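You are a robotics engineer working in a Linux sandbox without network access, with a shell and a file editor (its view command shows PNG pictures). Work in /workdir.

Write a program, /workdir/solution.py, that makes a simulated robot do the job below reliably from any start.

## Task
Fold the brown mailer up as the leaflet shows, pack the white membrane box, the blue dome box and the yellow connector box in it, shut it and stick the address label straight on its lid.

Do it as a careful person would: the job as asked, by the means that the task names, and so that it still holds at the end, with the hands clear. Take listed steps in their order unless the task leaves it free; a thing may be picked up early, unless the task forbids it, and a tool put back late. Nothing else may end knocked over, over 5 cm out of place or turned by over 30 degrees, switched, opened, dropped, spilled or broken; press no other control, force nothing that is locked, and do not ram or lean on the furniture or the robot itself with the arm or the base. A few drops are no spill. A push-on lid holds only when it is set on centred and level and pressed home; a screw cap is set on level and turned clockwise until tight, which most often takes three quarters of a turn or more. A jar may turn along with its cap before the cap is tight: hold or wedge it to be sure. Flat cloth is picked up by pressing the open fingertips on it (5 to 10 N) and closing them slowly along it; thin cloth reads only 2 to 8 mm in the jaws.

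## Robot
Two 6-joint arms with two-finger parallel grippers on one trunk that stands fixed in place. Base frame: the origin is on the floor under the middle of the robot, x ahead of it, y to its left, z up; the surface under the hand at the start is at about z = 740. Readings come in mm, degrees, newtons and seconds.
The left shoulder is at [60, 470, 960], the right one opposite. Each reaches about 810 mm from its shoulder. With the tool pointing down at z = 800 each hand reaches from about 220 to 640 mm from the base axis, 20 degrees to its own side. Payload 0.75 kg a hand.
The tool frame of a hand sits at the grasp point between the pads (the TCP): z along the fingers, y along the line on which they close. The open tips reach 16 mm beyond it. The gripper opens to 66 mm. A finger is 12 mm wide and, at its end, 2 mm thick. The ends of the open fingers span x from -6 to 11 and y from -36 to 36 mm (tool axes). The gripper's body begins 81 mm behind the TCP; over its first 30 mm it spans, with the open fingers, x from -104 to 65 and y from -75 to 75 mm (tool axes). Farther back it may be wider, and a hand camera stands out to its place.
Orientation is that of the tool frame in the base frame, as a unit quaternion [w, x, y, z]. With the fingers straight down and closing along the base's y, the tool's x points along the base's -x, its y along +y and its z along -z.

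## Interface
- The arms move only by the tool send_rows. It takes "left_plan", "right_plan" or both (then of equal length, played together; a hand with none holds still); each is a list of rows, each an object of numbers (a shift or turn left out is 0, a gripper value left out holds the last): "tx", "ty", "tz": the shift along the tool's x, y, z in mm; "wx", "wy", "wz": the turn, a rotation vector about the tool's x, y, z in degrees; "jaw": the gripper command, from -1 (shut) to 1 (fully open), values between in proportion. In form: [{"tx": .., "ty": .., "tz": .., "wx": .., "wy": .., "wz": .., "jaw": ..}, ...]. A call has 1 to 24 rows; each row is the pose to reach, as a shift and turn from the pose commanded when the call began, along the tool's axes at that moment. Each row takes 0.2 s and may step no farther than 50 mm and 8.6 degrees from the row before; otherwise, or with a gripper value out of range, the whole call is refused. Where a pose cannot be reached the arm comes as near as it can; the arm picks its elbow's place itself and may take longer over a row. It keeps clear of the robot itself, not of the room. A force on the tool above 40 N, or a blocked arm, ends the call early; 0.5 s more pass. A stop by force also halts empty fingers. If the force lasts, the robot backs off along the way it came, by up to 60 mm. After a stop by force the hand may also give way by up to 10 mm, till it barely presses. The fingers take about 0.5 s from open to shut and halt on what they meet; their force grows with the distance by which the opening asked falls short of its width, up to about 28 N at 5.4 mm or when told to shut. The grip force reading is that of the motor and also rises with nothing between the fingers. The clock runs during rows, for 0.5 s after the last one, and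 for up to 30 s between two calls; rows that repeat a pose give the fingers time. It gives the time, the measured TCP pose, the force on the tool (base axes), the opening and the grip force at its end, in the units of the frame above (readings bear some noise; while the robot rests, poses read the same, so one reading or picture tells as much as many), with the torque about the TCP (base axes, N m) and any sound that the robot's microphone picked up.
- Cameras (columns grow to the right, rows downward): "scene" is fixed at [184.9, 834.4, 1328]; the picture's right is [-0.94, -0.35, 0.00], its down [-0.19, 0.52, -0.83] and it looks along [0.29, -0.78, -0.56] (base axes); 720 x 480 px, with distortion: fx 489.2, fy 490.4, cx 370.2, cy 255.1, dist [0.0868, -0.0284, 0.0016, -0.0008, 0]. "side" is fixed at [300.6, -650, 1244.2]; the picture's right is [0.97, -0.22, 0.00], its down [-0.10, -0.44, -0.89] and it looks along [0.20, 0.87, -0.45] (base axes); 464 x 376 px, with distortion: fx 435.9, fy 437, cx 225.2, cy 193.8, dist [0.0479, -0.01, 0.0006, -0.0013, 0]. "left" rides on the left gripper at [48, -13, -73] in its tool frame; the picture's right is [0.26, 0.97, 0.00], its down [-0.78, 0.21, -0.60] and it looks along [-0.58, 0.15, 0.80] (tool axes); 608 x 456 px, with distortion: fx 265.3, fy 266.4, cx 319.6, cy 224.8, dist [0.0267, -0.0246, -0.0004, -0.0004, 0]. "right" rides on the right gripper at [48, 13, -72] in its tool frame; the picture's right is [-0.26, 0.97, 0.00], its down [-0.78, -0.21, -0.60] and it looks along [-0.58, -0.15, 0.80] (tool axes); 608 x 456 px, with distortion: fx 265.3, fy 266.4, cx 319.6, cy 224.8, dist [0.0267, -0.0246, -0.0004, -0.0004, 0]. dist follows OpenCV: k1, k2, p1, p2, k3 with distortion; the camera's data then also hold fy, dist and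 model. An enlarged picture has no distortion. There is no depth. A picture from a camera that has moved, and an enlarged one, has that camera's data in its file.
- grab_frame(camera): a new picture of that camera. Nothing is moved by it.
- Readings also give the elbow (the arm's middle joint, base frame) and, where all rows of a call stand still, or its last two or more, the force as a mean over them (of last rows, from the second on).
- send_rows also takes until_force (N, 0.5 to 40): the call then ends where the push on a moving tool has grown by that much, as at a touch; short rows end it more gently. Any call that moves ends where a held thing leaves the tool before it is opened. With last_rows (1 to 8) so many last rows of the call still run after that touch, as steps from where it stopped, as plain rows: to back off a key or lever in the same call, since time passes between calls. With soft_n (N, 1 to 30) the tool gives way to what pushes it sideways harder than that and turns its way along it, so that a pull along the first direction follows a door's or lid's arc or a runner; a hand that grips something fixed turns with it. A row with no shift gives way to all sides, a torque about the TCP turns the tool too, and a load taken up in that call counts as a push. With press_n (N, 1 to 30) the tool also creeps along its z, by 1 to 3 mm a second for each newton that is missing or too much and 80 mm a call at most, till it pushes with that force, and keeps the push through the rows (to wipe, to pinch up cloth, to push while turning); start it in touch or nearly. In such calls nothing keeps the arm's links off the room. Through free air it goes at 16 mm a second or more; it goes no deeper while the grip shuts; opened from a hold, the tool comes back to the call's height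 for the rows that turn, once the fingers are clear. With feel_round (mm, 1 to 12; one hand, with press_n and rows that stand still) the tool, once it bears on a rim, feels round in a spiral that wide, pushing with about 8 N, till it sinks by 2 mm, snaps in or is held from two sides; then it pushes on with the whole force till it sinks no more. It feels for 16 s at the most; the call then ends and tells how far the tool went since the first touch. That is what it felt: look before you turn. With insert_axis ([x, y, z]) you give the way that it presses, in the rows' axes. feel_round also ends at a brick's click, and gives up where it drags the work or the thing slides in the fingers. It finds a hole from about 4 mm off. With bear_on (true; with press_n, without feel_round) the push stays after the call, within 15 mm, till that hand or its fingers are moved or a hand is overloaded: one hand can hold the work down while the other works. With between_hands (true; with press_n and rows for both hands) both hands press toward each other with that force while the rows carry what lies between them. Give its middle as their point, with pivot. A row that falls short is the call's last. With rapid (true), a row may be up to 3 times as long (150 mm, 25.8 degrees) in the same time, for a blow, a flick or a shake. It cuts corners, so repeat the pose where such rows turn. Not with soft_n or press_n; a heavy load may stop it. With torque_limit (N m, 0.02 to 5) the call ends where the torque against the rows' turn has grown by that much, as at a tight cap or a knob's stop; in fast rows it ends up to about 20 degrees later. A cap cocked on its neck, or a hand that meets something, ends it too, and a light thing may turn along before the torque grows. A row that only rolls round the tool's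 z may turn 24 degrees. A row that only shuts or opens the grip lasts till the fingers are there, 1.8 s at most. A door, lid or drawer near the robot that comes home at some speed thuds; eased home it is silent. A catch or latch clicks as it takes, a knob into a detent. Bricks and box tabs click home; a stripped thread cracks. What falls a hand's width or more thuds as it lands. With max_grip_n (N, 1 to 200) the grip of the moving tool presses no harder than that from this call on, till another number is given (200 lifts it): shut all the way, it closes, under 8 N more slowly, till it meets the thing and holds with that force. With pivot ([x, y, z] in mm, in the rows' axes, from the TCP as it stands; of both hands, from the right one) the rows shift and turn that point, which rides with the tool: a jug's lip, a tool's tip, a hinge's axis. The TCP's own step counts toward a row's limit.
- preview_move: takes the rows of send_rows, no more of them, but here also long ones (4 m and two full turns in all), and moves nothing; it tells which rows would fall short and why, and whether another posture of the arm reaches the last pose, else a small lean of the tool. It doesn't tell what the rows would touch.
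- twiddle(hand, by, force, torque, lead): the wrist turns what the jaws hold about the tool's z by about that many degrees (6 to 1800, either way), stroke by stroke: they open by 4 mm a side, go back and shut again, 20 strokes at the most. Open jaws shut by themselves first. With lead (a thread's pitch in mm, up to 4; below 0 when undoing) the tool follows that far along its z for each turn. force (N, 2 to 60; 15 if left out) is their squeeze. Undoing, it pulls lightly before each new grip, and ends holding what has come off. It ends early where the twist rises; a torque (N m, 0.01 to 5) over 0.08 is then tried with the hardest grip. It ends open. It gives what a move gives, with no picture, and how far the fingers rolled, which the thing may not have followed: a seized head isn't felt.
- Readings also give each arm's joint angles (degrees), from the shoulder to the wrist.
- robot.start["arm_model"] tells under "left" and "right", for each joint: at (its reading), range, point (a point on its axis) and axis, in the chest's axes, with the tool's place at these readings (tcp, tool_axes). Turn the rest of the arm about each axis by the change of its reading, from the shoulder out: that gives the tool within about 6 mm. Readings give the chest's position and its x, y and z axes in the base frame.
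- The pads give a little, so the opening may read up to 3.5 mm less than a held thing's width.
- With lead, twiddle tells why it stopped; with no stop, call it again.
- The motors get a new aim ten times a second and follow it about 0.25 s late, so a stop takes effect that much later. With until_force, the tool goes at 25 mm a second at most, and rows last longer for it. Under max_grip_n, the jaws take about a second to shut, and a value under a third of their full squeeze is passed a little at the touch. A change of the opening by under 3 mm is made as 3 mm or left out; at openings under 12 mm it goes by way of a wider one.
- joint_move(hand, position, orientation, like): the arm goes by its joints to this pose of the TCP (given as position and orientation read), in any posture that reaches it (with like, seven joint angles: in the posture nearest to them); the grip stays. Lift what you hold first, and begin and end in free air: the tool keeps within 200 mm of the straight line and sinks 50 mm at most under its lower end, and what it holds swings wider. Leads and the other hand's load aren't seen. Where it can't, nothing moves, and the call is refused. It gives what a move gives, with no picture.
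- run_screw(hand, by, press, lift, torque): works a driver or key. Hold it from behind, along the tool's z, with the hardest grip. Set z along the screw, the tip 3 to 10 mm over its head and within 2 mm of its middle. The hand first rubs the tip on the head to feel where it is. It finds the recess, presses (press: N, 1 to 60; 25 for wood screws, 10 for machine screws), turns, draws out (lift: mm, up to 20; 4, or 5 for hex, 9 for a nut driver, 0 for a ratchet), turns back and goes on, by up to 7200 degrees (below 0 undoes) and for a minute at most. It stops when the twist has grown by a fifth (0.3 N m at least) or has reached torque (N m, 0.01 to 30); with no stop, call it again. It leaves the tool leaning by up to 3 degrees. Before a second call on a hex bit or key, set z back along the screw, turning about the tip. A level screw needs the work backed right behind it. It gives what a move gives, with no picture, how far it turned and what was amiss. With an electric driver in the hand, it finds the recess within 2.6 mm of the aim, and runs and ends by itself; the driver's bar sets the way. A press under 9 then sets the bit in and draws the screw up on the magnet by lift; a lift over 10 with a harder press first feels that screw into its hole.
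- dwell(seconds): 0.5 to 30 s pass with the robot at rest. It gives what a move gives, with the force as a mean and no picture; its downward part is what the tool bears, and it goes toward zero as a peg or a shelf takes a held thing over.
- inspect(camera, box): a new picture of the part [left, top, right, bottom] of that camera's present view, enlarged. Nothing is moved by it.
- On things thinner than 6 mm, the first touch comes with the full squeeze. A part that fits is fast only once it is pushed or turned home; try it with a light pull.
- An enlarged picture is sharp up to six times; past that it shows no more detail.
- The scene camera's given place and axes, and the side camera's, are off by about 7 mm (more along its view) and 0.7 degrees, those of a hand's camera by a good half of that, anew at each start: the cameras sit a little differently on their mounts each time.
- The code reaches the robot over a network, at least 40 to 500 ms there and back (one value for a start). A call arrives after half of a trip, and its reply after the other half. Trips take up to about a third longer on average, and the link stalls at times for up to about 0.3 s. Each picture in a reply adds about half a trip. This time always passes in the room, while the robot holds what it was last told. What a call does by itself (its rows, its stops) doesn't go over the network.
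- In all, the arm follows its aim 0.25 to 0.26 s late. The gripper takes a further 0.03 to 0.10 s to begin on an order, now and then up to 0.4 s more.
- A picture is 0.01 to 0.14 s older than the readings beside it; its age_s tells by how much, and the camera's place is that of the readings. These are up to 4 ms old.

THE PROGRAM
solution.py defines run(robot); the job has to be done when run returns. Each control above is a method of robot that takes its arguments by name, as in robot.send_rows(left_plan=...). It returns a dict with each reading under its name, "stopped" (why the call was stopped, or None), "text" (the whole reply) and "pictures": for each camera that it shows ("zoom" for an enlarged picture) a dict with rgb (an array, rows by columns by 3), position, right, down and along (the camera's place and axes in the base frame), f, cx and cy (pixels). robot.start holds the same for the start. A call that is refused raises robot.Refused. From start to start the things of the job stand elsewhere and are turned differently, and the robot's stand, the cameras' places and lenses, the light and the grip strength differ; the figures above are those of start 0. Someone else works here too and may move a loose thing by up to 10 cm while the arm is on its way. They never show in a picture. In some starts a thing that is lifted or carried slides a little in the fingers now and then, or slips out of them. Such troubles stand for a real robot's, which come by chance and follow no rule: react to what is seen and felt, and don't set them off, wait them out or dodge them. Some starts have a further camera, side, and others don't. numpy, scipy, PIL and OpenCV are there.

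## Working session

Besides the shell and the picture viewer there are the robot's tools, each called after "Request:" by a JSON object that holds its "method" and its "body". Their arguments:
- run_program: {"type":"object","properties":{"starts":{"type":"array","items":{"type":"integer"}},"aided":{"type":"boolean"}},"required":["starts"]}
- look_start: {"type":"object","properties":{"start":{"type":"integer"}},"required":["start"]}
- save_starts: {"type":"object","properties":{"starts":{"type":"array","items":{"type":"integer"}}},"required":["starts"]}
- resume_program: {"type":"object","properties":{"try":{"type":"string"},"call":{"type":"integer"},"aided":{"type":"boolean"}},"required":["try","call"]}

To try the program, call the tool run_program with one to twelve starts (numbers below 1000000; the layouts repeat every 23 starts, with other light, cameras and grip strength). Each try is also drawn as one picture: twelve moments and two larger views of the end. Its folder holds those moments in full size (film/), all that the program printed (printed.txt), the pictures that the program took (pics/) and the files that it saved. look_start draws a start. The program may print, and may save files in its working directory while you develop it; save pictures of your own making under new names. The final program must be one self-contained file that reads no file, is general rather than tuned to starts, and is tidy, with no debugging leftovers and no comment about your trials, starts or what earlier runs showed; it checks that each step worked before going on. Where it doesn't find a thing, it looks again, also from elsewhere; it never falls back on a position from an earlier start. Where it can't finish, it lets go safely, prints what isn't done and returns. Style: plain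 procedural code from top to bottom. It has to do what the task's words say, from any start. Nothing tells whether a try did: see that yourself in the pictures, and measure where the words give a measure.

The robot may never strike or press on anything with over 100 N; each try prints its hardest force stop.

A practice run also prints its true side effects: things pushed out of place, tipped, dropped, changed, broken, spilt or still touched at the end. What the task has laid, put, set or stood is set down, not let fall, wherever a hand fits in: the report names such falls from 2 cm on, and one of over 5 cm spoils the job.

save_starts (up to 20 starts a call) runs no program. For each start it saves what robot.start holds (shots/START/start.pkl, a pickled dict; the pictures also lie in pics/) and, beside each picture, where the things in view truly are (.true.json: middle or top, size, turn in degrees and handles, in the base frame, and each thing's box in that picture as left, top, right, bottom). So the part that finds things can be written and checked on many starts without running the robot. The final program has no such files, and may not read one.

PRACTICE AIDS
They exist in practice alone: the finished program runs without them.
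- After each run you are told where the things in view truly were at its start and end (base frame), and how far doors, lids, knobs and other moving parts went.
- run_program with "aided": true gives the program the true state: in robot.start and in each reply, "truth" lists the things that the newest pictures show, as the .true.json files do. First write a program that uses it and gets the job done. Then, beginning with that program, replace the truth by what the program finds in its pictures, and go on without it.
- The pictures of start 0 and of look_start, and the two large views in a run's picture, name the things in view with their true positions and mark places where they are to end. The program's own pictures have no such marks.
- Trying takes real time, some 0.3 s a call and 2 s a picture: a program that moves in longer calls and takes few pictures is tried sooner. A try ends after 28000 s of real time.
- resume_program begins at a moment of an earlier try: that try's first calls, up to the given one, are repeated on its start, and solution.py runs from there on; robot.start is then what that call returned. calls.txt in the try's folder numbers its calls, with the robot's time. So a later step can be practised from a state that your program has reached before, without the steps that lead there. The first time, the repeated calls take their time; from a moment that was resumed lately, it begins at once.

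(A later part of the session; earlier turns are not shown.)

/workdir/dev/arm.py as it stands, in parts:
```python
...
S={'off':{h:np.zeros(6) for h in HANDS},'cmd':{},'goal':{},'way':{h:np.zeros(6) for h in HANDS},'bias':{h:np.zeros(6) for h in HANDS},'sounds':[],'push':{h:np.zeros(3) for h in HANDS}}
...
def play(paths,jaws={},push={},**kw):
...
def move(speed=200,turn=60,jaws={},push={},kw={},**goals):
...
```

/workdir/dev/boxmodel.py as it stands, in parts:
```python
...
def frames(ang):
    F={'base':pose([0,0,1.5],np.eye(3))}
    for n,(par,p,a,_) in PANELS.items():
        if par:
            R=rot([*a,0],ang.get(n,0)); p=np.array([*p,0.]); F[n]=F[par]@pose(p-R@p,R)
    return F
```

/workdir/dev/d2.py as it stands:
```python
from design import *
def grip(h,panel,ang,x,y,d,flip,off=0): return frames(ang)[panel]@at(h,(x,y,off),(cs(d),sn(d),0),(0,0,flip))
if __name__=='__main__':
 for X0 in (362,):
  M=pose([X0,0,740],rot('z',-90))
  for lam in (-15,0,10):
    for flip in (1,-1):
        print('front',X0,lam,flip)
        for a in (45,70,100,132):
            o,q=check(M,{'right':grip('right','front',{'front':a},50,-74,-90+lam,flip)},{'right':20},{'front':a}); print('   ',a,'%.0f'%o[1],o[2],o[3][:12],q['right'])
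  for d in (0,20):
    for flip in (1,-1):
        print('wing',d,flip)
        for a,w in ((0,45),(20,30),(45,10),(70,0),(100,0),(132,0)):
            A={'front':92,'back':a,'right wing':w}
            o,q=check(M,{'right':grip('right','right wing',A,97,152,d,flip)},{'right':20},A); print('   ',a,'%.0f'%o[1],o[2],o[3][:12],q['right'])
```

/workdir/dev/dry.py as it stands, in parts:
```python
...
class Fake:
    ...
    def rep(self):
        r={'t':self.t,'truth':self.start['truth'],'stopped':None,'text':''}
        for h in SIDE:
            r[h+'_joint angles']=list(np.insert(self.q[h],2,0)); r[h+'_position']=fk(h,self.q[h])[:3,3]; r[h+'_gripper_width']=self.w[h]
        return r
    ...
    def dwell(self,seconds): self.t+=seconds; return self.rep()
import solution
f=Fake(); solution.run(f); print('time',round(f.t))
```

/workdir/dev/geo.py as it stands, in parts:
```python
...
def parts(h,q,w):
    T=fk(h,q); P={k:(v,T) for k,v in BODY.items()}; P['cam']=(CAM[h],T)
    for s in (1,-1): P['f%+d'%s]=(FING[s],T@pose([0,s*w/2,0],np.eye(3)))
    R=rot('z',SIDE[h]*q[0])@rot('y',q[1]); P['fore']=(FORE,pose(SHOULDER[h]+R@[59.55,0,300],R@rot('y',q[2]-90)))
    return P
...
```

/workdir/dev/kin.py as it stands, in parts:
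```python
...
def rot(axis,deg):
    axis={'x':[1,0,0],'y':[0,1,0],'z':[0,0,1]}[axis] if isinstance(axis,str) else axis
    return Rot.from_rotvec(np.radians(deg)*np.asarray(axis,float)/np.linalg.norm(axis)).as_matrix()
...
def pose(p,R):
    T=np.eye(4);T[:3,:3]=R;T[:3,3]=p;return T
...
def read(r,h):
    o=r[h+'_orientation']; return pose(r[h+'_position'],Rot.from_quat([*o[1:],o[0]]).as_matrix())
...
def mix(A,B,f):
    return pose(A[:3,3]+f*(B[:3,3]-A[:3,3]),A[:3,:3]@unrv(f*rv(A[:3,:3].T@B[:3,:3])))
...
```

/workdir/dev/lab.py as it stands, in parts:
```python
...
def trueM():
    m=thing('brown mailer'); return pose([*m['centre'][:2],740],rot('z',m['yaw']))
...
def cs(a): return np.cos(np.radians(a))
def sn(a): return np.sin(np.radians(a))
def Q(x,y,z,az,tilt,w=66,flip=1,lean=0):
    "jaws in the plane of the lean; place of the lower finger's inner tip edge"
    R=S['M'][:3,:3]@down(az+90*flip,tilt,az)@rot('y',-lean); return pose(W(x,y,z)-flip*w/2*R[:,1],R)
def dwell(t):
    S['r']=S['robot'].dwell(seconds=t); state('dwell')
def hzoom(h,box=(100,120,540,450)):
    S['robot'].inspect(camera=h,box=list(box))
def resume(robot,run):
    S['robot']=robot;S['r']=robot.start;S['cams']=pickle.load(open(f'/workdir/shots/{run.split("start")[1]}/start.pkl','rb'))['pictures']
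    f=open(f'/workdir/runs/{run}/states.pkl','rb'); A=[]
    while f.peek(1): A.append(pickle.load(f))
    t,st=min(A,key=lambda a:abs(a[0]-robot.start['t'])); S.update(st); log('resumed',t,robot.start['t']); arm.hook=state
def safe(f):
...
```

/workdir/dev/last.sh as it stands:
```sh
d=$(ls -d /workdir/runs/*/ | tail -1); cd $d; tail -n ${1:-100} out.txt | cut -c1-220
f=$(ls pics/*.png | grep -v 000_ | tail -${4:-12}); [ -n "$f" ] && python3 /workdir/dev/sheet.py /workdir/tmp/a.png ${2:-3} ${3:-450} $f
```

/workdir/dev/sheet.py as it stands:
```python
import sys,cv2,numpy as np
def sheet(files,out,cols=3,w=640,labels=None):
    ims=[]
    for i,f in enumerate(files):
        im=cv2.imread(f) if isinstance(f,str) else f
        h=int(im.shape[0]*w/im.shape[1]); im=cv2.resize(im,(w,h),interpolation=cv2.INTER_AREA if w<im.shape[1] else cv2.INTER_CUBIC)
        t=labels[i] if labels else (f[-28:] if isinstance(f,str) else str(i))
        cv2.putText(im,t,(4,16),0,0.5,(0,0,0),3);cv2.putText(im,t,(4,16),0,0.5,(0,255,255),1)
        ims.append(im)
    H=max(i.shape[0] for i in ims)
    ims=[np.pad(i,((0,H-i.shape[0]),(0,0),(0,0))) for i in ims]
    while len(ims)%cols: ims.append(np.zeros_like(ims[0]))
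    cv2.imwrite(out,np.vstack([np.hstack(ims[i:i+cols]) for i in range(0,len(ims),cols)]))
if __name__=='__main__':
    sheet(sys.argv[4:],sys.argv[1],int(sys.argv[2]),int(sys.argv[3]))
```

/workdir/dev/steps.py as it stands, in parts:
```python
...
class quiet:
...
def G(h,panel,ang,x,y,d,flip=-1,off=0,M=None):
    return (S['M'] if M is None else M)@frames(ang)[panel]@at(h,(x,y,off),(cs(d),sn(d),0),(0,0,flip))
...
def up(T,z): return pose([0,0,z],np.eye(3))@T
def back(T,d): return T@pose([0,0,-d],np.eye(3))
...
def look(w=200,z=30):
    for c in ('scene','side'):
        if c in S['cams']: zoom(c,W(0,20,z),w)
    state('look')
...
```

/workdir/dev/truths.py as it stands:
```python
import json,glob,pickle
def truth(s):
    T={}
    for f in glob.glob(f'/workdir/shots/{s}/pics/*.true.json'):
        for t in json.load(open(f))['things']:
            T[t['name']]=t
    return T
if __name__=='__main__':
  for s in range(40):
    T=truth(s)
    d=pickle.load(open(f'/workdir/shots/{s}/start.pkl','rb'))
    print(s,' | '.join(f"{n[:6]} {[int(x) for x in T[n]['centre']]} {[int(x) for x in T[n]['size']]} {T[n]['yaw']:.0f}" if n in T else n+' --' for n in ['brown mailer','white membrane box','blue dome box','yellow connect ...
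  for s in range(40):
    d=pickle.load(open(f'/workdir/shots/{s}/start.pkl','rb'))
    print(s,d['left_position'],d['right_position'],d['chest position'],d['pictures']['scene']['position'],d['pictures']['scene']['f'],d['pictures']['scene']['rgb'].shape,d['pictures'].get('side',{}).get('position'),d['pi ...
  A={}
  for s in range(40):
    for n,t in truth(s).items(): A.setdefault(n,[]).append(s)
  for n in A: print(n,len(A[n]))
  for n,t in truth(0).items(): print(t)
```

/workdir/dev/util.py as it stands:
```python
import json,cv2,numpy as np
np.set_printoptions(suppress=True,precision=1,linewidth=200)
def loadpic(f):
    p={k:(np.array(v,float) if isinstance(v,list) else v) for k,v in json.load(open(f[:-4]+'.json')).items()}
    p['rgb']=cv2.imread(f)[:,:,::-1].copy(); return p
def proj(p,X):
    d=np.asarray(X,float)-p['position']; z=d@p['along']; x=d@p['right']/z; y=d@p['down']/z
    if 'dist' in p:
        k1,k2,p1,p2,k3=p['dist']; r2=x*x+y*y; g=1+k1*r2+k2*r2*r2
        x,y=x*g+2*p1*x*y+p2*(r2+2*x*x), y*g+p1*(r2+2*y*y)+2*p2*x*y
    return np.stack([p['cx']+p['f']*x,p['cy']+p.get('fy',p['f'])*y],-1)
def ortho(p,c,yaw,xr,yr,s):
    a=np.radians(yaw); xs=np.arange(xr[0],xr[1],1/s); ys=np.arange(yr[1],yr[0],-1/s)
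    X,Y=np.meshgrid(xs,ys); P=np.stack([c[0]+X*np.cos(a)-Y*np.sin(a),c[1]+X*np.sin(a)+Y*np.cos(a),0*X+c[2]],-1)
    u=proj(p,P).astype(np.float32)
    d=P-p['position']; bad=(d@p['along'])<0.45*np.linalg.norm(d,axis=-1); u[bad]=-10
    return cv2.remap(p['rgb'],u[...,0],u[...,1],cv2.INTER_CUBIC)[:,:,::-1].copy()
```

```bash
cd /workdir/dev; python3 - <<'E'
from d2 import *
M=pose([391,15,740],rot('z',-96))
T=grip('right','front',{'front':45},50,-75,-80,-1,-10)
for dy,dz,da in ((-28,50,0),(-20,56,7),(-20,56,3)):
    U=pose([0,dy,dz],np.eye(3))@T; U[:3,:3]=rot('x',-da)@U[:3,:3]
    q=ik('right',M@U@pose([-4,0,-16.5],np.eye(3))); print(U[:3,3],gap(parts('right',q,33),PLAT))
E
python3 - <<'E'
import sys; sys.path.insert(0,'/workdir/dev')
import truths
A={}
for s in range(40):
    for n,t in truths.truth(s).items():
        if not n.startswith('brown'): A.setdefault(n,[]).append((s,[int(v) for v in t.get('centre',t.get('top'))[:2]]))
for n in A:
    if len(A[n])<30: print(n,A[n][:8])
E
python3 sheet.py ../tmp/a.png 5 380 $(for s in $(seq 0 22); do ls ../shots/$s/pics/*scene.png; done)
```

```text
[  50. -102.   63.] (np.float64(-11.283927636518797), 'rail', 'platform')
[ 50. -94.  69.] (np.float64(4.464841907128857), 'rail', 'platform')
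[ 50. -94.  69.] (np.float64(-0.10507938251737414), 'rail', 'platform')
label feeder [(2, [508, -306]), (8, [480, -181]), (9, [436, -401]), (10, [420, -329]), (21, [365, -288]), (27, [357, -256])]
eight keycap [(39, [424, 556])]
delete keycap [(39, [460, 556])]
```

View /workdir/tmp/a.png

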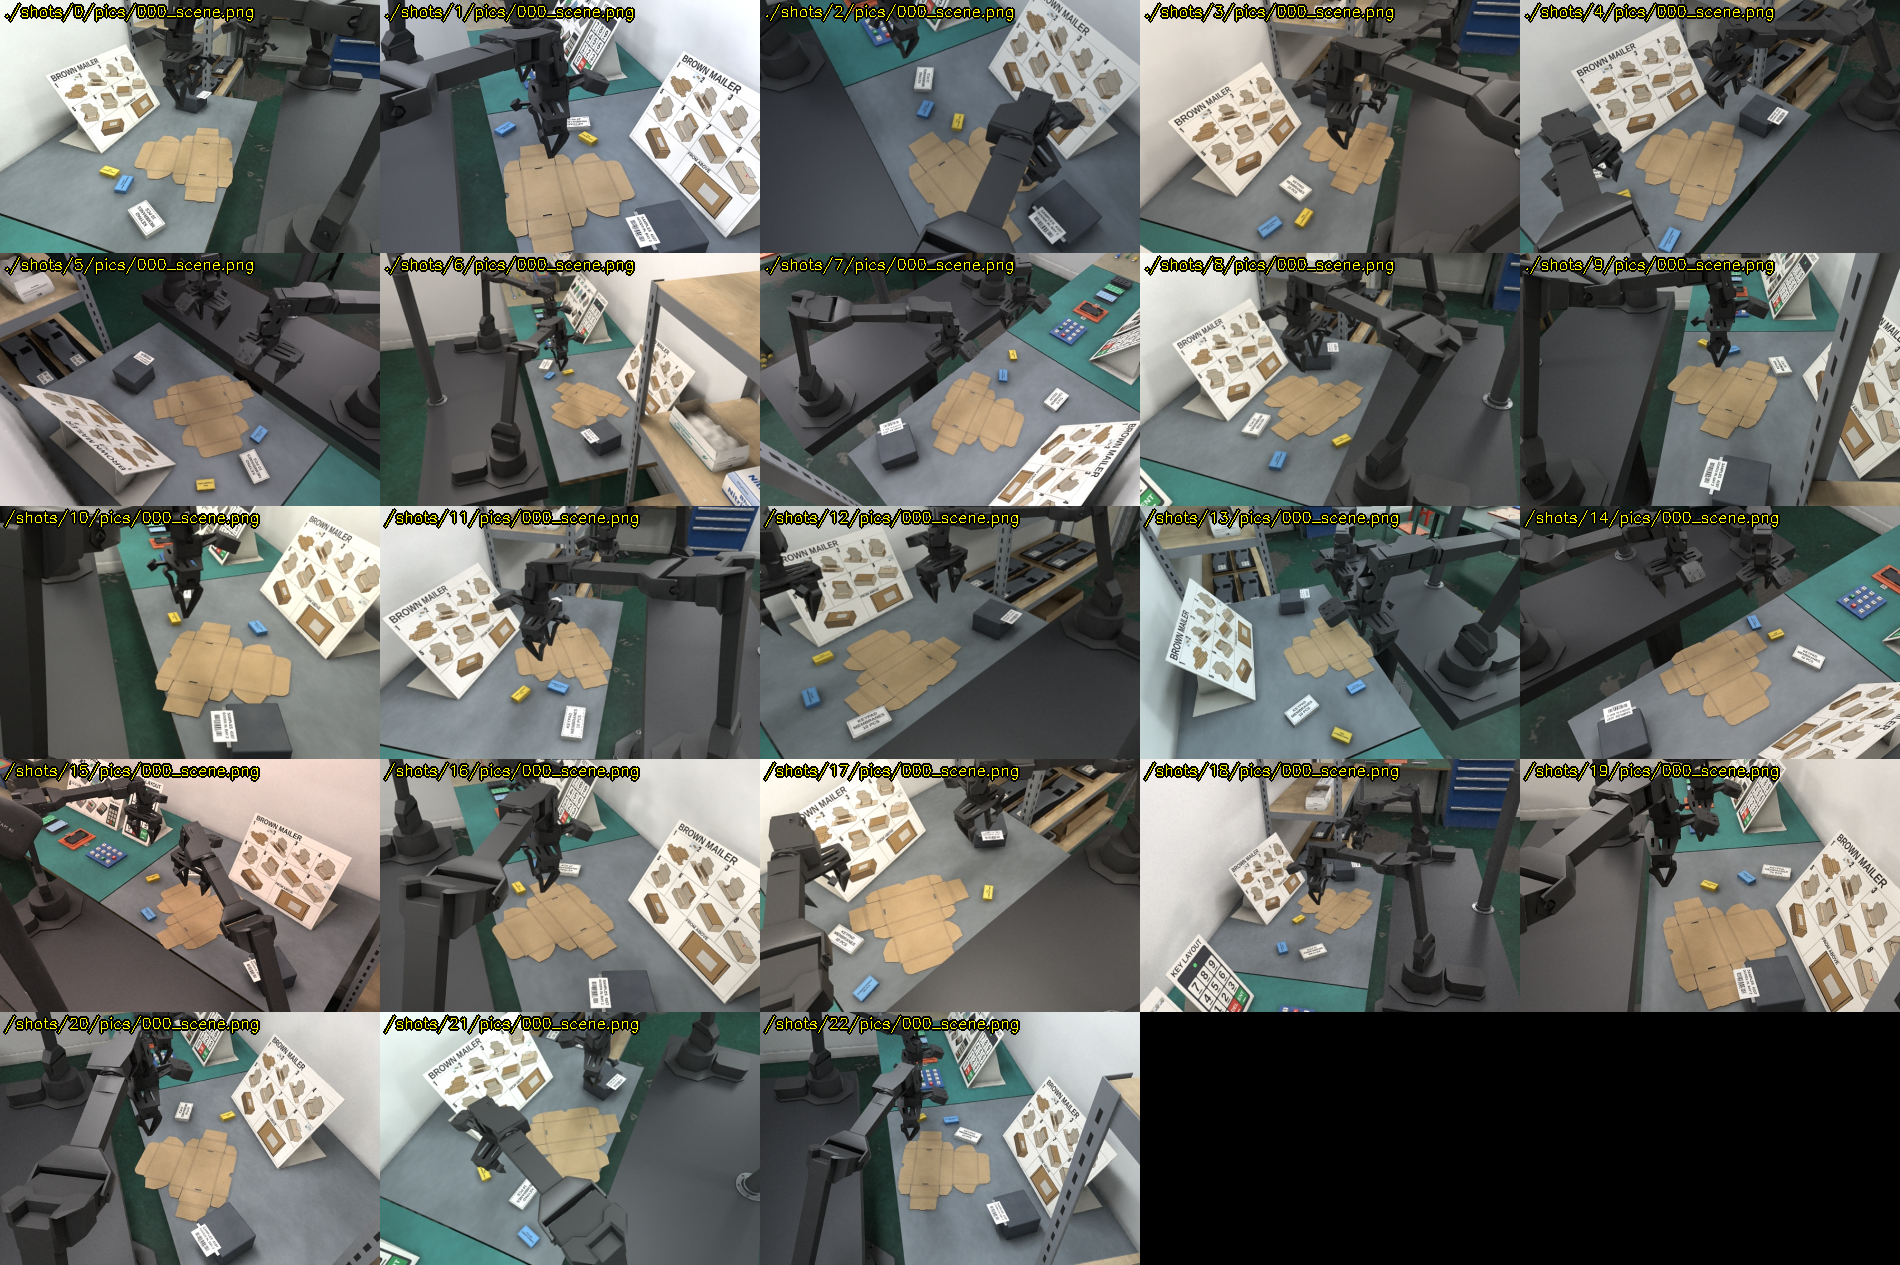

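```bash
cd /workdir/dev
cat > ../solution.py <<'E'
import sys
sys.path.insert(0,'/workdir/dev')
from steps import *
@safe
def run(robot):
    resume(robot,'025_start12'); h='right'
    B=lambda z,t,w,d=10:Q(40,-48.5+d,z+1.3,-90,t,w,-1,15)
    move(right=[B(70,-3,62),B(12,-3,62)],jaws={h:62},kw={'max_grip_n':14})
    move(right=B(2,-3,62),speed=25)
    play({h:[B(2,-3,62)]*2},push={h:[0,0,-18]})
    for t,w in ((-3,48),(-3,38),(-3,26),(5,16)):
        move(right=B(2,t,w),jaws={h:w},speed=10)
    hzoom(h)
    F=lambda a,M=None,u=25:G(h,'front',{'front':a},40+u*.27,-48.5-u,-75,M=M)
    move(right=F(90,u=8),jaws={h:12},push={h:[0,0,0]},speed=20)
    move(right=F(90),jaws={h:10},speed=40)
    move(right=F(90),jaws={h:0},kw={'max_grip_n':200})
    M0=S['M']; M1=pose([375,20,740],rot('z',-80))
    for part in ((100,110),(120,130)):
        move(right=[F(a,mix(M0,pose([345,0,740],rot('z',-90)),(a-90)/40)) for a in part],turn=40)
    S['M']=M1; look()
    move(right=F(95),turn=40)
    move(right=F(65),turn=40)
    look()
E
```

```text
(no output)
```

Request:
{"method": "resume_program", "body": {"try": "025_start12", "call": 66, "aided": true}}

```text
start 12: the program ran to its end; ended at 99 s after 10 calls; force stops 0; side effects: pk box front is still touched; picture: runs/026_start12/film.png
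truly, at the start (base frame, mm): brown mailer middle [395.0, 18.0, 741.0], turned -88.0 degrees; white membrane box middle [310.0, 208.0, 748.0], turned -102.0 degrees; brown mailer inside top [399.0, 18.0, 743.0], turned -88.0 degrees; blue dome box middle [494.0, 276.0, 748.0], turned -14.0 degrees; yellow connector box middle [623.0, 177.0, 748.0], turned -95.0 degrees; address label middle [299.0, -358.0, 815.0], turned -80.0 degrees; brown mailer right front ear middle [328.0, -95.0, 741.0], turned to -0.0 degrees (shut 90.0, open 0.0); brown mailer right outer wall middle [400.0, -100.0, 741.0], turned to -0.0 degrees (shut 90.0, open 0.0); brown mailer right wall top middle [401.0, -128.0, 741.0], turned to 0.0 degrees (shut 90.0, open 0.0); brown mailer right inner wall middle [402.0, -155.0, 741.0], turned to 0.0 degrees (shut 90.0, open 0.0); brown mailer front wall middle [322.0, 15.0, 741.0], turned to 0.0 degrees (shut 90.0, open 0.0); brown mailer right back ear middle [471.0, -90.0, 741.0], turned to 0.0 degrees (shut 90.0, open 0.0); brown mailer back wall middle [468.0, 21.0, 741.0], turned to -0.0 degrees (shut 90.0, open 0.0); brown mailer left inner wall middle [388.0, 191.0, 741.0], turned to 0.0 degrees (shut 90.0, open 0.0); brown mailer left wall top middle [389.0, 164.0, 741.0], turned to 0.0 degrees (shut 90.0, open 0.0); brown mailer right lid wing middle [544.0, -76.0, 741.0], turned to 0.0 degrees (shut 90.0, open 0.0)
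truly, at the end (base frame, mm): brown mailer middle [391.0, 7.0, 755.0], turned -94.0 degrees; white membrane box middle [329.0, 422.0, 748.0], turned -180.0 degrees; brown mailer inside top [395.0, 6.0, 756.0], turned -94.0 degrees; blue dome box middle [494.0, 276.0, 748.0], turned -14.0 degrees; yellow connector box middle [623.0, 177.0, 748.0], turned -95.0 degrees; address label middle [299.0, -358.0, 815.0], turned -80.0 degrees; brown mailer front wall middle [337.0, 11.0, 786.0], turned to 64.3 degrees (shut 90.0, open 0.0); brown mailer right front ear middle [329.0, -99.0, 785.0], turned to 0.4 degrees (shut 90.0, open 0.0); brown mailer right outer wall middle [382.0, -111.0, 755.0], turned to 0.1 degrees (shut 90.0, open 0.0); brown mailer right wall top middle [380.0, -139.0, 755.0], turned to 0.9 degrees (shut 90.0, open 0.0); brown mailer right inner wall middle [379.0, -164.0, 764.0], turned to 20.1 degrees (shut 90.0, open 0.0); brown mailer back wall middle [463.0, 1.0, 745.0], turned to 4.9 degrees (shut 90.0, open 0.0); brown mailer right back ear middle [453.0, -109.0, 745.0], turned to 0.5 degrees (shut 90.0, open 0.0); brown mailer left front ear middle [346.0, 121.0, 785.0], turned to 1.3 degrees (shut 90.0, open 0.0); brown mailer left outer wall middle [400.0, 124.0, 755.0], turned to 0.3 degrees (shut 90.0, open 0.0); eight keycap middle [424.0, 556.0, 753.0], turned -90.0 degrees
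truly, parts that move: brown mailer right front ear turns from 90 (shut) to 0 (open) degrees: -0 at the start, -0 to 0.4 on the way, 0.4 at the end; brown mailer right outer wall turns from 90 (shut) to 0 (open) degrees: -0 at the start, -0 to 0.2 on the way, 0.1 at the end; brown mailer right wall top turns from 90 (shut) to 0 (open) degrees: 0 at the start, 0 to 0.9 on the way, 0.9 at the end; brown mailer right inner wall turns from 90 (shut) to 0 (open) degrees: 0 at the start, 0 to 20.1 on the way, 20.1 at the end; brown mailer front wall turns from 90 (shut) to 0 (open) degrees: 0 at the start, 0 to 78.7 on the way, 64.3 at the end; brown mailer right back ear turns from 90 (shut) to 0 (open) degrees: 0 at the start, 0 to 0.5 on the way, 0.5 at the end; brown mailer back wall turns from 90 (shut) to 0 (open) degrees: -0 at the start, -0 to 4.9 on the way, 4.9 at the end; brown mailer left inner wall turns from 90 (shut) to 0 (open) degrees: 0 at the start, 0 to 19.5 on the way, 19.5 at the end
```

```bash
bash /workdir/dev/last.sh
```

```text
resumed 88.1 88.1
16  r49,-48,24 e2,1,-2 w13/3 F-0 392,6,755,-94,9 bw=5 fw=63 stopped: stopped in row 3 (right hand): the held thing left the tool; the commanded pose is now the stopped in row 3 (right hand): the held thing left the tool;
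EXC  RuntimeError('stop')
```

```bash
cd /workdir/dev; sed -i "s/S.update(st); log('resumed'/S.update(st); S['quiet']=0; log('resumed'/" lab.py
cat > ../solution.py <<'E'
import sys
sys.path.insert(0,'/workdir/dev')
from steps import *
@safe
def run(robot):
    resume(robot,'025_start12'); h='right'
    B=lambda z,t,w,d=10:Q(40,-48.5+d,z+1.3,-90,t,w,-1,15)
    move(right=[B(70,-3,62),B(12,-3,62)],jaws={h:62},kw={'max_grip_n':14})
    move(right=B(2,-3,62),speed=25)
    play({h:[B(2,-3,62)]*2},push={h:[0,0,-18]})
    for t,w in ((-3,48),(-3,38),(-3,26),(0,16)):
        move(right=B(2,t,w),jaws={h:w},speed=10)
    hzoom(h)
    F=lambda a,M=None,u=3:G(h,'front',{'front':a},40+u*.27,-48.5-u,-75,M=M)
    move(right=F(90),jaws={h:0},push={h:[0,0,-5]},speed=10,kw={'max_grip_n':200})
    M0=S['M']; M1=pose([375,20,740],rot('z',-80))
    for part in ((100,110),(120,130)):
        move(right=[F(a,mix(M0,pose([345,0,740],rot('z',-90)),(a-90)/40)) for a in part],turn=40)
    S['M']=M1; look()
    move(right=F(95),turn=40)
    move(right=F(65),turn=40)
    look()
E
```

```text
(no output)
```

Request:
{"method": "resume_program", "body": {"try": "025_start12", "call": 66, "aided": true}}

```text
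start 12: the program ran to its end; ended at 103 s after 17 calls; force stops 0; side effects: pk box front is still touched; picture: runs/027_start12/film.png
truly, at the start (base frame, mm): brown mailer middle [395.0, 18.0, 741.0], turned -88.0 degrees; white membrane box middle [310.0, 208.0, 748.0], turned -102.0 degrees; brown mailer inside top [399.0, 18.0, 743.0], turned -88.0 degrees; blue dome box middle [494.0, 276.0, 748.0], turned -14.0 degrees; yellow connector box middle [623.0, 177.0, 748.0], turned -95.0 degrees; address label middle [299.0, -358.0, 815.0], turned -80.0 degrees; brown mailer right front ear middle [328.0, -95.0, 741.0], turned to -0.0 degrees (shut 90.0, open 0.0); brown mailer right outer wall middle [400.0, -100.0, 741.0], turned to -0.0 degrees (shut 90.0, open 0.0); brown mailer right wall top middle [401.0, -128.0, 741.0], turned to 0.0 degrees (shut 90.0, open 0.0); brown mailer right inner wall middle [402.0, -155.0, 741.0], turned to 0.0 degrees (shut 90.0, open 0.0); brown mailer front wall middle [322.0, 15.0, 741.0], turned to 0.0 degrees (shut 90.0, open 0.0); brown mailer right back ear middle [471.0, -90.0, 741.0], turned to 0.0 degrees (shut 90.0, open 0.0); brown mailer back wall middle [468.0, 21.0, 741.0], turned to -0.0 degrees (shut 90.0, open 0.0); brown mailer left inner wall middle [388.0, 191.0, 741.0], turned to 0.0 degrees (shut 90.0, open 0.0); brown mailer left wall top middle [389.0, 164.0, 741.0], turned to 0.0 degrees (shut 90.0, open 0.0); brown mailer right lid wing middle [544.0, -76.0, 741.0], turned to 0.0 degrees (shut 90.0, open 0.0)
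truly, at the end (base frame, mm): brown mailer middle [372.0, 21.0, 741.0], turned -80.0 degrees; white membrane box middle [329.0, 422.0, 748.0], turned -180.0 degrees; brown mailer inside top [376.0, 21.0, 743.0], turned -80.0 degrees; blue dome box middle [494.0, 276.0, 748.0], turned -14.0 degrees; yellow connector box middle [623.0, 177.0, 748.0], turned -95.0 degrees; address label middle [299.0, -358.0, 815.0], turned -80.0 degrees; brown mailer front wall middle [314.0, 11.0, 763.0], turned to 65.2 degrees (shut 90.0, open 0.0); brown mailer right front ear middle [333.0, -98.0, 762.0], turned to 0.4 degrees (shut 90.0, open 0.0); brown mailer right outer wall middle [392.0, -96.0, 742.0], turned to 0.5 degrees (shut 90.0, open 0.0); brown mailer right wall top middle [397.0, -123.0, 742.0], turned to 0.8 degrees (shut 90.0, open 0.0); brown mailer right inner wall middle [401.0, -148.0, 751.0], turned to 20.1 degrees (shut 90.0, open 0.0); brown mailer back wall middle [444.0, 33.0, 742.0], turned to -0.0 degrees (shut 90.0, open 0.0); brown mailer right back ear middle [461.0, -76.0, 742.0], turned to 0.5 degrees (shut 90.0, open 0.0); brown mailer left front ear middle [296.0, 120.0, 763.0], turned to 1.3 degrees (shut 90.0, open 0.0); brown mailer left outer wall middle [352.0, 137.0, 742.0], turned to 0.2 degrees (shut 90.0, open 0.0); eight keycap middle [424.0, 556.0, 753.0], turned -90.0 degrees
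truly, parts that move: brown mailer right front ear turns from 90 (shut) to 0 (open) degrees: -0 at the start, -0 to 0.4 on the way, 0.4 at the end; brown mailer right outer wall turns from 90 (shut) to 0 (open) degrees: -0 at the start, -0 to 0.6 on the way, 0.5 at the end; brown mailer right wall top turns from 90 (shut) to 0 (open) degrees: 0 at the start, 0 to 0.9 on the way, 0.8 at the end; brown mailer right inner wall turns from 90 (shut) to 0 (open) degrees: 0 at the start, 0 to 20.1 on the way, 20.1 at the end; brown mailer front wall turns from 90 (shut) to 0 (open) degrees: 0 at the start, 0 to 122.1 on the way, 65.2 at the end; brown mailer right back ear turns from 90 (shut) to 0 (open) degrees: 0 at the start, 0 to 0.5 on the way, 0.5 at the end; brown mailer back wall turns from 90 (shut) to 0 (open) degrees: -0 at the start, -0 to 0.3 on the way, -0 at the end; brown mailer left inner wall turns from 90 (shut) to 0 (open) degrees: 0 at the start, 0 to 0 on the way, 0 at the end
```

```bash
bash /workdir/dev/last.sh
```

```text
resumed 88.1 88.1
8  r42,-72,9 e2,-3,-3 w63/0 F1  
9  r39,-70,2 e-1,-0,-0 w63/0 F4  
10  r39,-70,1 e-1,-0,-0 w62/0 F10 391,15,741,-96,0 
12  r41,-68,1 e1,-6,-1 w48/0 F22 387,15,741,-96,0 
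12  r41,-64,2 e1,-7,-1 w39/3 F23  fw=40
12  r41,-58,2 e1,-7,-1 w27/4 F23  fw=57
12  r40,-53,3 e0,-7,-1 w18/3 F22  fw=72
15  r42,-49,3 e1,-0,-1 w2/20 F2 387,14,741,-95,0 fw=87
18  r52,-59,3 e1,6,-1 w3/19 F5 372,8,741,-91,0 fw=104
18  r60,-73,3 e1,10,0 w2/20 F7 355,2,742,-89,1 fw=122
19 look r50,-75,3 e3,10,0 w2/20 F7  
20  r42,-51,4 e1,-2,-1 w2/20 F3 371,22,742,-80,0 fw=94
21  r42,-52,3 e1,-2,-0 w2/21 F3 372,21,741,-80,0 fw=65
22 look r42,-52,3 e1,-2,-0 w2/21 F3  
```

View /workdir/tmp/a.png

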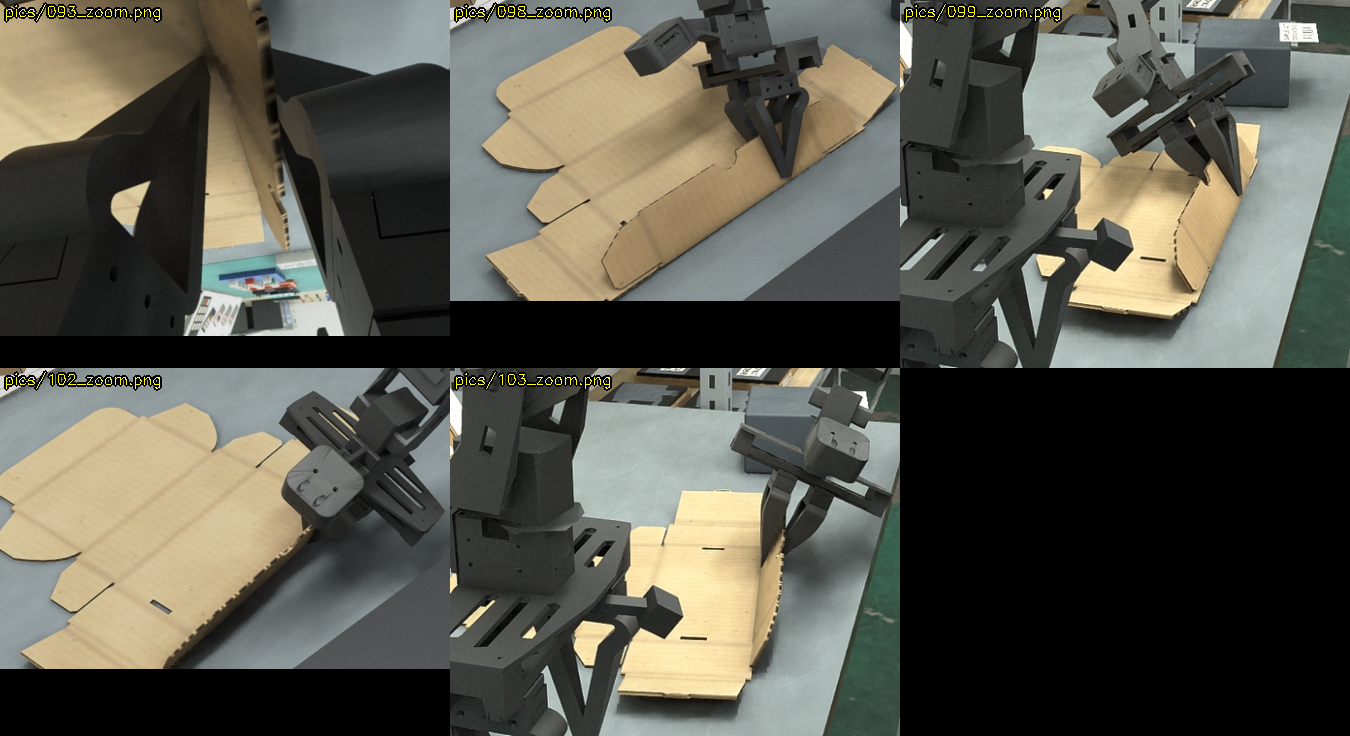

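```bash
cd /workdir/dev
cat > ../solution.py <<'E'
import sys
sys.path.insert(0,'/workdir/dev')
from steps import *
@safe
def run(robot):
    resume(robot,'027_start12'); h='right'
    F=lambda a,M=None,u=3:G(h,'front',{'front':a},40+u*.27,-48.5-u,-75,M=M)
    def rest(a):
        move(right=F(a),jaws={h:50},push={h:[0,0,0]}); dwell(1); S['M']=trueM()
        with quiet(): move(right=F(a)); move(right=F(a),jaws={h:0},push={h:[0,0,-3]})
    rest(80)
    S['M']=pose([345,0,740],rot('z',-90)); move(right=F(136),turn=40)
    S['M']=pose([400,0,740],rot('z',-85)); move(right=F(92),turn=40)
    rest(92)
    for a in (80,70,60,50): move(right=F(a),turn=40)
    look()
    move(right=F(80),turn=40)
    rest(80)
E
```

```text
(no output)
```

Request:
{"method": "resume_program", "body": {"try": "027_start12", "call": 81, "aided": true}}

```text
start 12: the program ran to its end; ended at 127 s after 21 calls; force stops 0; side effects: pk box front is still touched; picture: runs/028_start12/film.png
truly, at the start (base frame, mm): brown mailer middle [395.0, 18.0, 741.0], turned -88.0 degrees; white membrane box middle [310.0, 208.0, 748.0], turned -102.0 degrees; brown mailer inside top [399.0, 18.0, 743.0], turned -88.0 degrees; blue dome box middle [494.0, 276.0, 748.0], turned -14.0 degrees; yellow connector box middle [623.0, 177.0, 748.0], turned -95.0 degrees; address label middle [299.0, -358.0, 815.0], turned -80.0 degrees; brown mailer right front ear middle [328.0, -95.0, 741.0], turned to -0.0 degrees (shut 90.0, open 0.0); brown mailer right outer wall middle [400.0, -100.0, 741.0], turned to -0.0 degrees (shut 90.0, open 0.0); brown mailer right wall top middle [401.0, -128.0, 741.0], turned to 0.0 degrees (shut 90.0, open 0.0); brown mailer right inner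 wall middle [402.0, -155.0, 741.0], turned to 0.0 degrees (shut 90.0, open 0.0); brown mailer front wall middle [322.0, 15.0, 741.0], turned to 0.0 degrees (shut 90.0, open 0.0); brown mailer right back ear middle [471.0, -90.0, 741.0], turned to 0.0 degrees (shut 90.0, open 0.0); brown mailer back wall middle [468.0, 21.0, 741.0], turned to -0.0 degrees (shut 90.0, open 0.0); brown mailer left inner wall middle [388.0, 191.0, 741.0], turned to 0.0 degrees (shut 90.0, open 0.0); brown mailer left wall top middle [389.0, 164.0, 741.0], turned to 0.0 degrees (shut 90.0, open 0.0); brown mailer right lid wing middle [544.0, -76.0, 741.0], turned to 0.0 degrees (shut 90.0, open 0.0)
truly, at the end (base frame, mm): brown mailer middle [395.0, 4.0, 741.0], turned -83.0 degrees; white membrane box middle [329.0, 422.0, 748.0], turned -180.0 degrees; brown mailer inside top [398.0, 4.0, 743.0], turned -83.0 degrees; blue dome box middle [494.0, 276.0, 748.0], turned -14.0 degrees; yellow connector box middle [623.0, 177.0, 748.0], turned -95.0 degrees; address label middle [299.0, -358.0, 815.0], turned -80.0 degrees; brown mailer front wall middle [342.0, -3.0, 765.0], turned to 79.0 degrees (shut 90.0, open 0.0); brown mailer right front ear middle [356.0, -113.0, 764.0], turned to 0.0 degrees (shut 90.0, open 0.0); brown mailer right outer wall middle [410.0, -113.0, 742.0], turned to 0.2 degrees (shut 90.0, open 0.0); brown mailer right wall top middle [413.0, -141.0, 742.0], turned to 0.8 degrees (shut 90.0, open 0.0); brown mailer back wall middle [467.0, 13.0, 742.0], turned to 0.1 degrees (shut 90.0, open 0.0); brown mailer right inner wall middle [416.0, -166.0, 750.0], turned to 20.0 degrees (shut 90.0, open 0.0); brown mailer right back ear middle [480.0, -97.0,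 742.0], turned to 0.5 degrees (shut 90.0, open 0.0); brown mailer left front ear middle [328.0, 107.0, 764.0], turned to 0.0 degrees (shut 90.0, open 0.0); brown mailer left outer wall middle [380.0, 121.0, 742.0], turned to 0.2 degrees (shut 90.0, open 0.0); eight keycap middle [424.0, 556.0, 753.0], turned -90.0 degrees
truly, parts that move: brown mailer right front ear turns from 90 (shut) to 0 (open) degrees: -0 at the start, -0 to 0.4 on the way, 0 at the end; brown mailer right outer wall turns from 90 (shut) to 0 (open) degrees: -0 at the start, -0 to 0.6 on the way, 0.2 at the end; brown mailer right wall top turns from 90 (shut) to 0 (open) degrees: 0 at the start, 0 to 0.9 on the way, 0.8 at the end; brown mailer right inner wall turns from 90 (shut) to 0 (open) degrees: 0 at the start, 0 to 20.1 on the way, 20 at the end; brown mailer front wall turns from 90 (shut) to 0 (open) degrees: 0 at the start, 0 to 132.2 on the way, 79 at the end; brown mailer right back ear turns from 90 (shut) to 0 (open) degrees: 0 at the start, 0 to 0.5 on the way, 0.5 at the end; brown mailer back wall turns from 90 (shut) to 0 (open) degrees: -0 at the start, -0 to 0.3 on the way, 0.1 at the end; brown mailer left inner wall turns from 90 (shut) to 0 (open) degrees: 0 at the start, 0 to 0 on the way, 0 at the end
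```

```bash
bash /workdir/dev/last.sh; tail -n 5 /workdir/runs/027_start12/calls.txt
```

```text
resumed 102.9 102.9
9  r44,-45,5 e3,4,1 w50/0 F1 372,21,742,-80,0 fw=63
9 dwell r43,-46,5 e2,3,0 w50/0 F3  
12  r39,-38,4 e-1,7,1 w2/20 F6 349,4,742,-88,0 fw=132
13  r38,-52,6 e-3,-3,1 w2/20 F3 394,5,741,-84,0 fw=92 lfe=0
9  r42,-47,5 e1,1,0 w50/0 F-1 394,5,742,-84,0 fw=69
9 dwell r42,-47,5 e1,1,0 w50/0 F-2  
15  r43,-49,3 e2,-0,-1 w2/20 F1 392,3,741,-84,0 fw=80
15  r43,-51,3 e2,-0,-1 w2/20 F3  fw=70
15  r43,-51,3 e2,-0,-1 w2/20 F2 393,3,742,-84,0 fw=61
15  r42,-51,2 e1,1,-1 w2/20 F8  fw=51
16 look r42,-51,2 e1,1,-1 w2/20 F8  
17  r42,-46,3 e1,3,-1 w2/20 F5 395,4,742,-83,0 fw=79
9  r44,-42,5 e3,7,1 w50/0 F1  fw=69
9 dwell r44,-43,5 e3,6,0 w50/0 F-1  
79 99.9 s inspect
80 101.5 s send_rows
81 102.9 s send_rows
82 103.0 s inspect
83 103.0 s inspect
```

```bash
cd /workdir; cut -c1-130 runs/022_start12/out.txt; tail -n 22 runs/022_start12/solution.py; grep -n "be=\|fe=" runs/023_start12/out.txt | cut -c1-120 | tail -22
```

```text
resumed 78.2 78.2
10  l-32,15,12 e-2,-0,0 w50/0 F1 r49,-105,5 e-2,-1,-2 w66/0 F1  fw=30 liw=20 low=1 rwt=1
11  l-30,16,7 e0,1,2 w50/1 F6 392,14,741,-96,0 fw=30 liw=20 low=1 rwt=1
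11  l-29,20,7 e1,4,-0 w50/0 F24 392,14,741,-95,0 fw=30 low=1 rwt=1
15  r47,-64,37 e-4,-14,-5 w66/0 F-0  fw=63 low=1 rwt=1
18  r51,-85,16 e1,0,-2 w66/0 F0  fw=31 low=1 rwt=1
15  r47,-64,37 e-3,-14,-5 w66/0 F0  fw=63 low=1 rwt=1
16 dwell r47,-62,37 e-4,-12,-5 w66/0 F-1 393,14,741,-95,0 fw=64 low=1 rwt=1
18  r52,-86,15 e1,-0,-3 w66/0 F1  fw=34 low=1 rwt=1
15  r42,-46,37 e-9,-16,-1 w66/0 F2  fw=87 low=1 rwt=1
18  r50,-73,31 e0,-1,-2 w66/0 F0  fw=48 low=1 rwt=1
15  r43,-45,37 e-8,-15,-0 w66/0 F3  fw=89 low=1 rwt=1
16 dwell r43,-43,37 e-8,-13,-0 w66/0 F2  fw=90 low=1 rwt=1
18  r52,-72,31 e2,0,-3 w66/0 F1 394,14,741,-95,0 fw=52 low=1 rwt=1
15  r39,-7,34 e-11,-22,2 w66/0 F6  fw=99 low=1 rwt=1
18  r50,-59,37 e-0,-2,-4 w66/0 F-4  fw=66 low=1 rwt=1
15  r39,-5,36 e-11,-21,3 w66/0 F5  fw=99 low=1 rwt=1
16 dwell r40,-4,35 e-10,-20,3 w66/0 F5 395,14,741,-94,0 fw=99 low=1 rwt=1
18  r52,-58,37 e1,-1,-4 w66/0 F-4  fw=67 low=1 rwt=1
19 dwell r52,-58,39 e2,-1,-2 w66/0 F-3  fw=67 low=1 rwt=1
import sys
sys.path.insert(0,'/workdir/dev')
from steps import *
import arm
@safe
def run(robot):
    resume(robot,'021_start12')
    L=lambda z:P(-30,15,z,0,45,0)
    R=lambda y,z,t=33,w=66:Q(50,y,z,90,t,w,1,0)
    move(left=[L(60),L(12)],right=[R(-106,50,20),R(-104,7)],jaws={'left':50})
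    move(left=L(5),speed=20); L0=S['goal']['left']=tip('left'); move(left=L0,push={'left':[0,0,-15]})
    def A(a,r=40): return R(-48.5-r*cs(a)-1.5*sn(a),1.5+r*sn(a)-1.5*cs(a),np.interp(a,[90,150],[33,10]))
    lo=20
    for top,wait in ((90,0),(90,8),(120,0),(120,8),(145,0),(145,8)):
        move(right=[A(a) for a in range(lo,top+1,5)],speed=50)
        if wait: dwell(wait)
        lo=top-65
        move(right=[A(a) for a in range(top,lo-1,-5)],speed=50)
    dwell(10)
    zoom('scene',W(0,0,20),200)
2:8  r72,-62,3 e-4,5,-3 w49/8 F27 397,25,742,-86,0 rfe=53
3:8  r72,-66,5 e1,1,-0 w66/0 F-3 397,27,742,-86,0 rfe=22
5:9  r84,72,6 e4,5,-6 w41/9 F21 398,29,742,-85,0 rbe=43
6:9  r75,66,6 e4,-1,-3 w66/0 F-4 397,29,742,-86,0 rbe=18
14:17  r97,81,2 e6,1,1 w66/0 F2  rbe=26
15:18  r90,79,1 e2,-1,1 w66/0 F3  rbe=33
17:20  r89,78,4 e7,-1,-6 w66/1 F-7  bw=4 rbe=39
18:20  r88,78,5 e11,0,-9 w66/1 F-11  bw=8 rbe=41
19:20  r89,71,10 e11,-4,-9 w66/0 F-11 397,28,741,-86,0 bw=6 rbe=80
20:20  r60,48,28 e-17,-25,5 w66/0 F-2  bw=1 rbe=138
21:20  r57,37,30 e-20,-31,3 w66/0 F-3  rbe=108
22:23  r45,49,15 e-31,-34,11 w63/0 F9 404,29,741,-82,0 rbe=136
23:24  r155,79,26 e6,-3,-3 w66/0 F-3 407,29,741,-81,0 rbe=59
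26:17  r96,-78,1 e5,2,0 w66/0 F4  rfe=28
27:18  r91,-81,1 e3,-1,1 w66/1 F2  rfe=37
29:20  r90,-80,4 e9,-0,-6 w66/0 F-6  fw=5 rfe=39
32:20  r89,-73,13 e12,-1,-11 w66/1 F-10 411,31,744,-80,2 fw=12 lbe=2 low=2
34:23  r88,-76,1 e11,6,-2 w66/0 F6 412,33,741,-80,0 fw=2 lfe=1 rfe=36
35:24  r154,-86,28 e5,-4,-2 w66/0 F-3  rfe=23
```

```bash
cd /workdir/dev
cat > ../solution.py <<'E'
import sys
sys.path.insert(0,'/workdir/dev')
from steps import *
@safe
def run(robot):
    resume(robot,'028_start12'); h='right'; S['ang']={'front':92}
    F=lambda a,M=None,u=3:G(h,'front',{'front':a},40+u*.27,-48.5-u,-75,M=M)
    M=S['M']=pose([365,30,740],rot('z',-75))
    def K(a,w,e=4,x=62,z=0):
        return up(M@frames({'back':a})['back']@at('left',(x,148,-1.5),(cs(20)*cs(e),sn(20)*cs(e),sn(e)),(0,0,-1),w/2),z)
    move(right=F(85),left=[K(0,66,25,150,120),K(0,66,20,140,22)],jaws={'left':66})
    tilt=M@pose([149,0,0],rot('y',15))@pose([-149,0,0],np.eye(3))
    move(right=F(85,tilt),push={h:[0,0,0]},turn=20); look(260)
    move(left=K(0,66,20,62,22),speed=100)
    move(left=K(12,56,6,62,24),right=F(90),jaws={'left':56},speed=30)
    move(right=F(85),jaws={h:30}); move(right=back(F(85),90)); look(260)
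    B=lambda z:A(h,(0,12,z),(.55,-.1,1),(-1,0,0))
    move(right=[B(90),B(25)],jaws={h:0})
    move(right=B(3),left=K(25,56),push={h:[0,0,-6]},speed=20); S['goal'][h]=tip(h)
    move(right=tip(h),push={h:[0,0,-15]})
    for a in (45,65,85): move(left=[K(a-10,20),K(a,12)],jaws={'left':12},turn=25)
    move(left=K(85,3,0),jaws={'left':0},speed=8); look(260)
    move(right=B(10),push={h:[0,0,0]},speed=20); move(right=[B(60),up(back(B(60),120),50)])
    for a in (100,115,130,140): move(left=K(a,3,0),turn=25)
    look(260)
    move(left=[K(a,3,0) for a in (125,110,90,72)],turn=50)
    move(left=K(72,3,0),jaws={'left':40}); move(left=back(K(72,3,0),80)); look(260)
E
cat > dryr.py <<'E'
"dry run from a resume point: dryr.py run call"
import sys,pickle,re
run,call=sys.argv[1:3]; sys.argv[1]=run.split('start')[1]
src=open('/workdir/dev/dry.py').read().split('import solution')[0]; exec(src)
t=[float(l.split()[1]) for l in open(f'/workdir/runs/{run}/calls.txt') if l.split()[0]==call][0]
f=open(f'/workdir/runs/{run}/states.pkl','rb'); A=[]
while f.peek(1): A.append(pickle.load(f))
st=min(A,key=lambda a:abs(a[0]-t))[1]
F=Fake(); F.t=t
for h in SIDE: F.c[h]=st['cmd'][h]; F.q[h]=ik(h,F.c[h])
for th in F.start['truth']:
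    if th['name']=='brown mailer': th['centre']=list(st['M'][:3,3]); th['yaw']=rv(st['M'][:3,:3])[2]
F.start={**F.start,**F.rep()}
import solution
solution.run(F); print('time',round(F.t)); print(*[l for l in open('out.txt') if 'EXC' in l])
E
python3 dryr.py 028_start12 87
```

```text
line | [11] | left rail-table 13
line | [13] | left rail-table 13
line | [14] | left rail-table 13
line | [15] | left rail-table 9
line | [16] | left rail-table 9
line | [16] | left rail-table 9
line | [18] | left rail-table 9
line | [19] | left rail-table 7
line | [20] | left rail-table 7
line | [21] | left rail-table 9
line | [24] | left d405-left inner 11
line | [24] | left fore-platform 9 | left d405-table 6 | left joint-[ 52.0  40.0 136.0 173.0  74.0 -51.0] 4
line | [26] | left d405-left inner 10
time 145
```

```bash
cd /workdir/dev; python3 - <<'E'
s=open('../solution.py').read()
s=s.replace("for a in (100,115,130,140): move(left=K(a,3,0),turn=25)","""for a,y in ((100,-80),(115,-87),(127,-92),(138,-95)):
        M=S['M']=pose([365,30,740],rot('z',y)); move(left=K(a,3,0),turn=25)""")
open('../solution.py','w').write(s)
E
python3 dryr.py 028_start12 87 | tail -5
```

```text
line | [25] | left d405-left inner 13
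line | [25] | left d405-table 7
line | [27] | left d405-left inner 11
time 145
```

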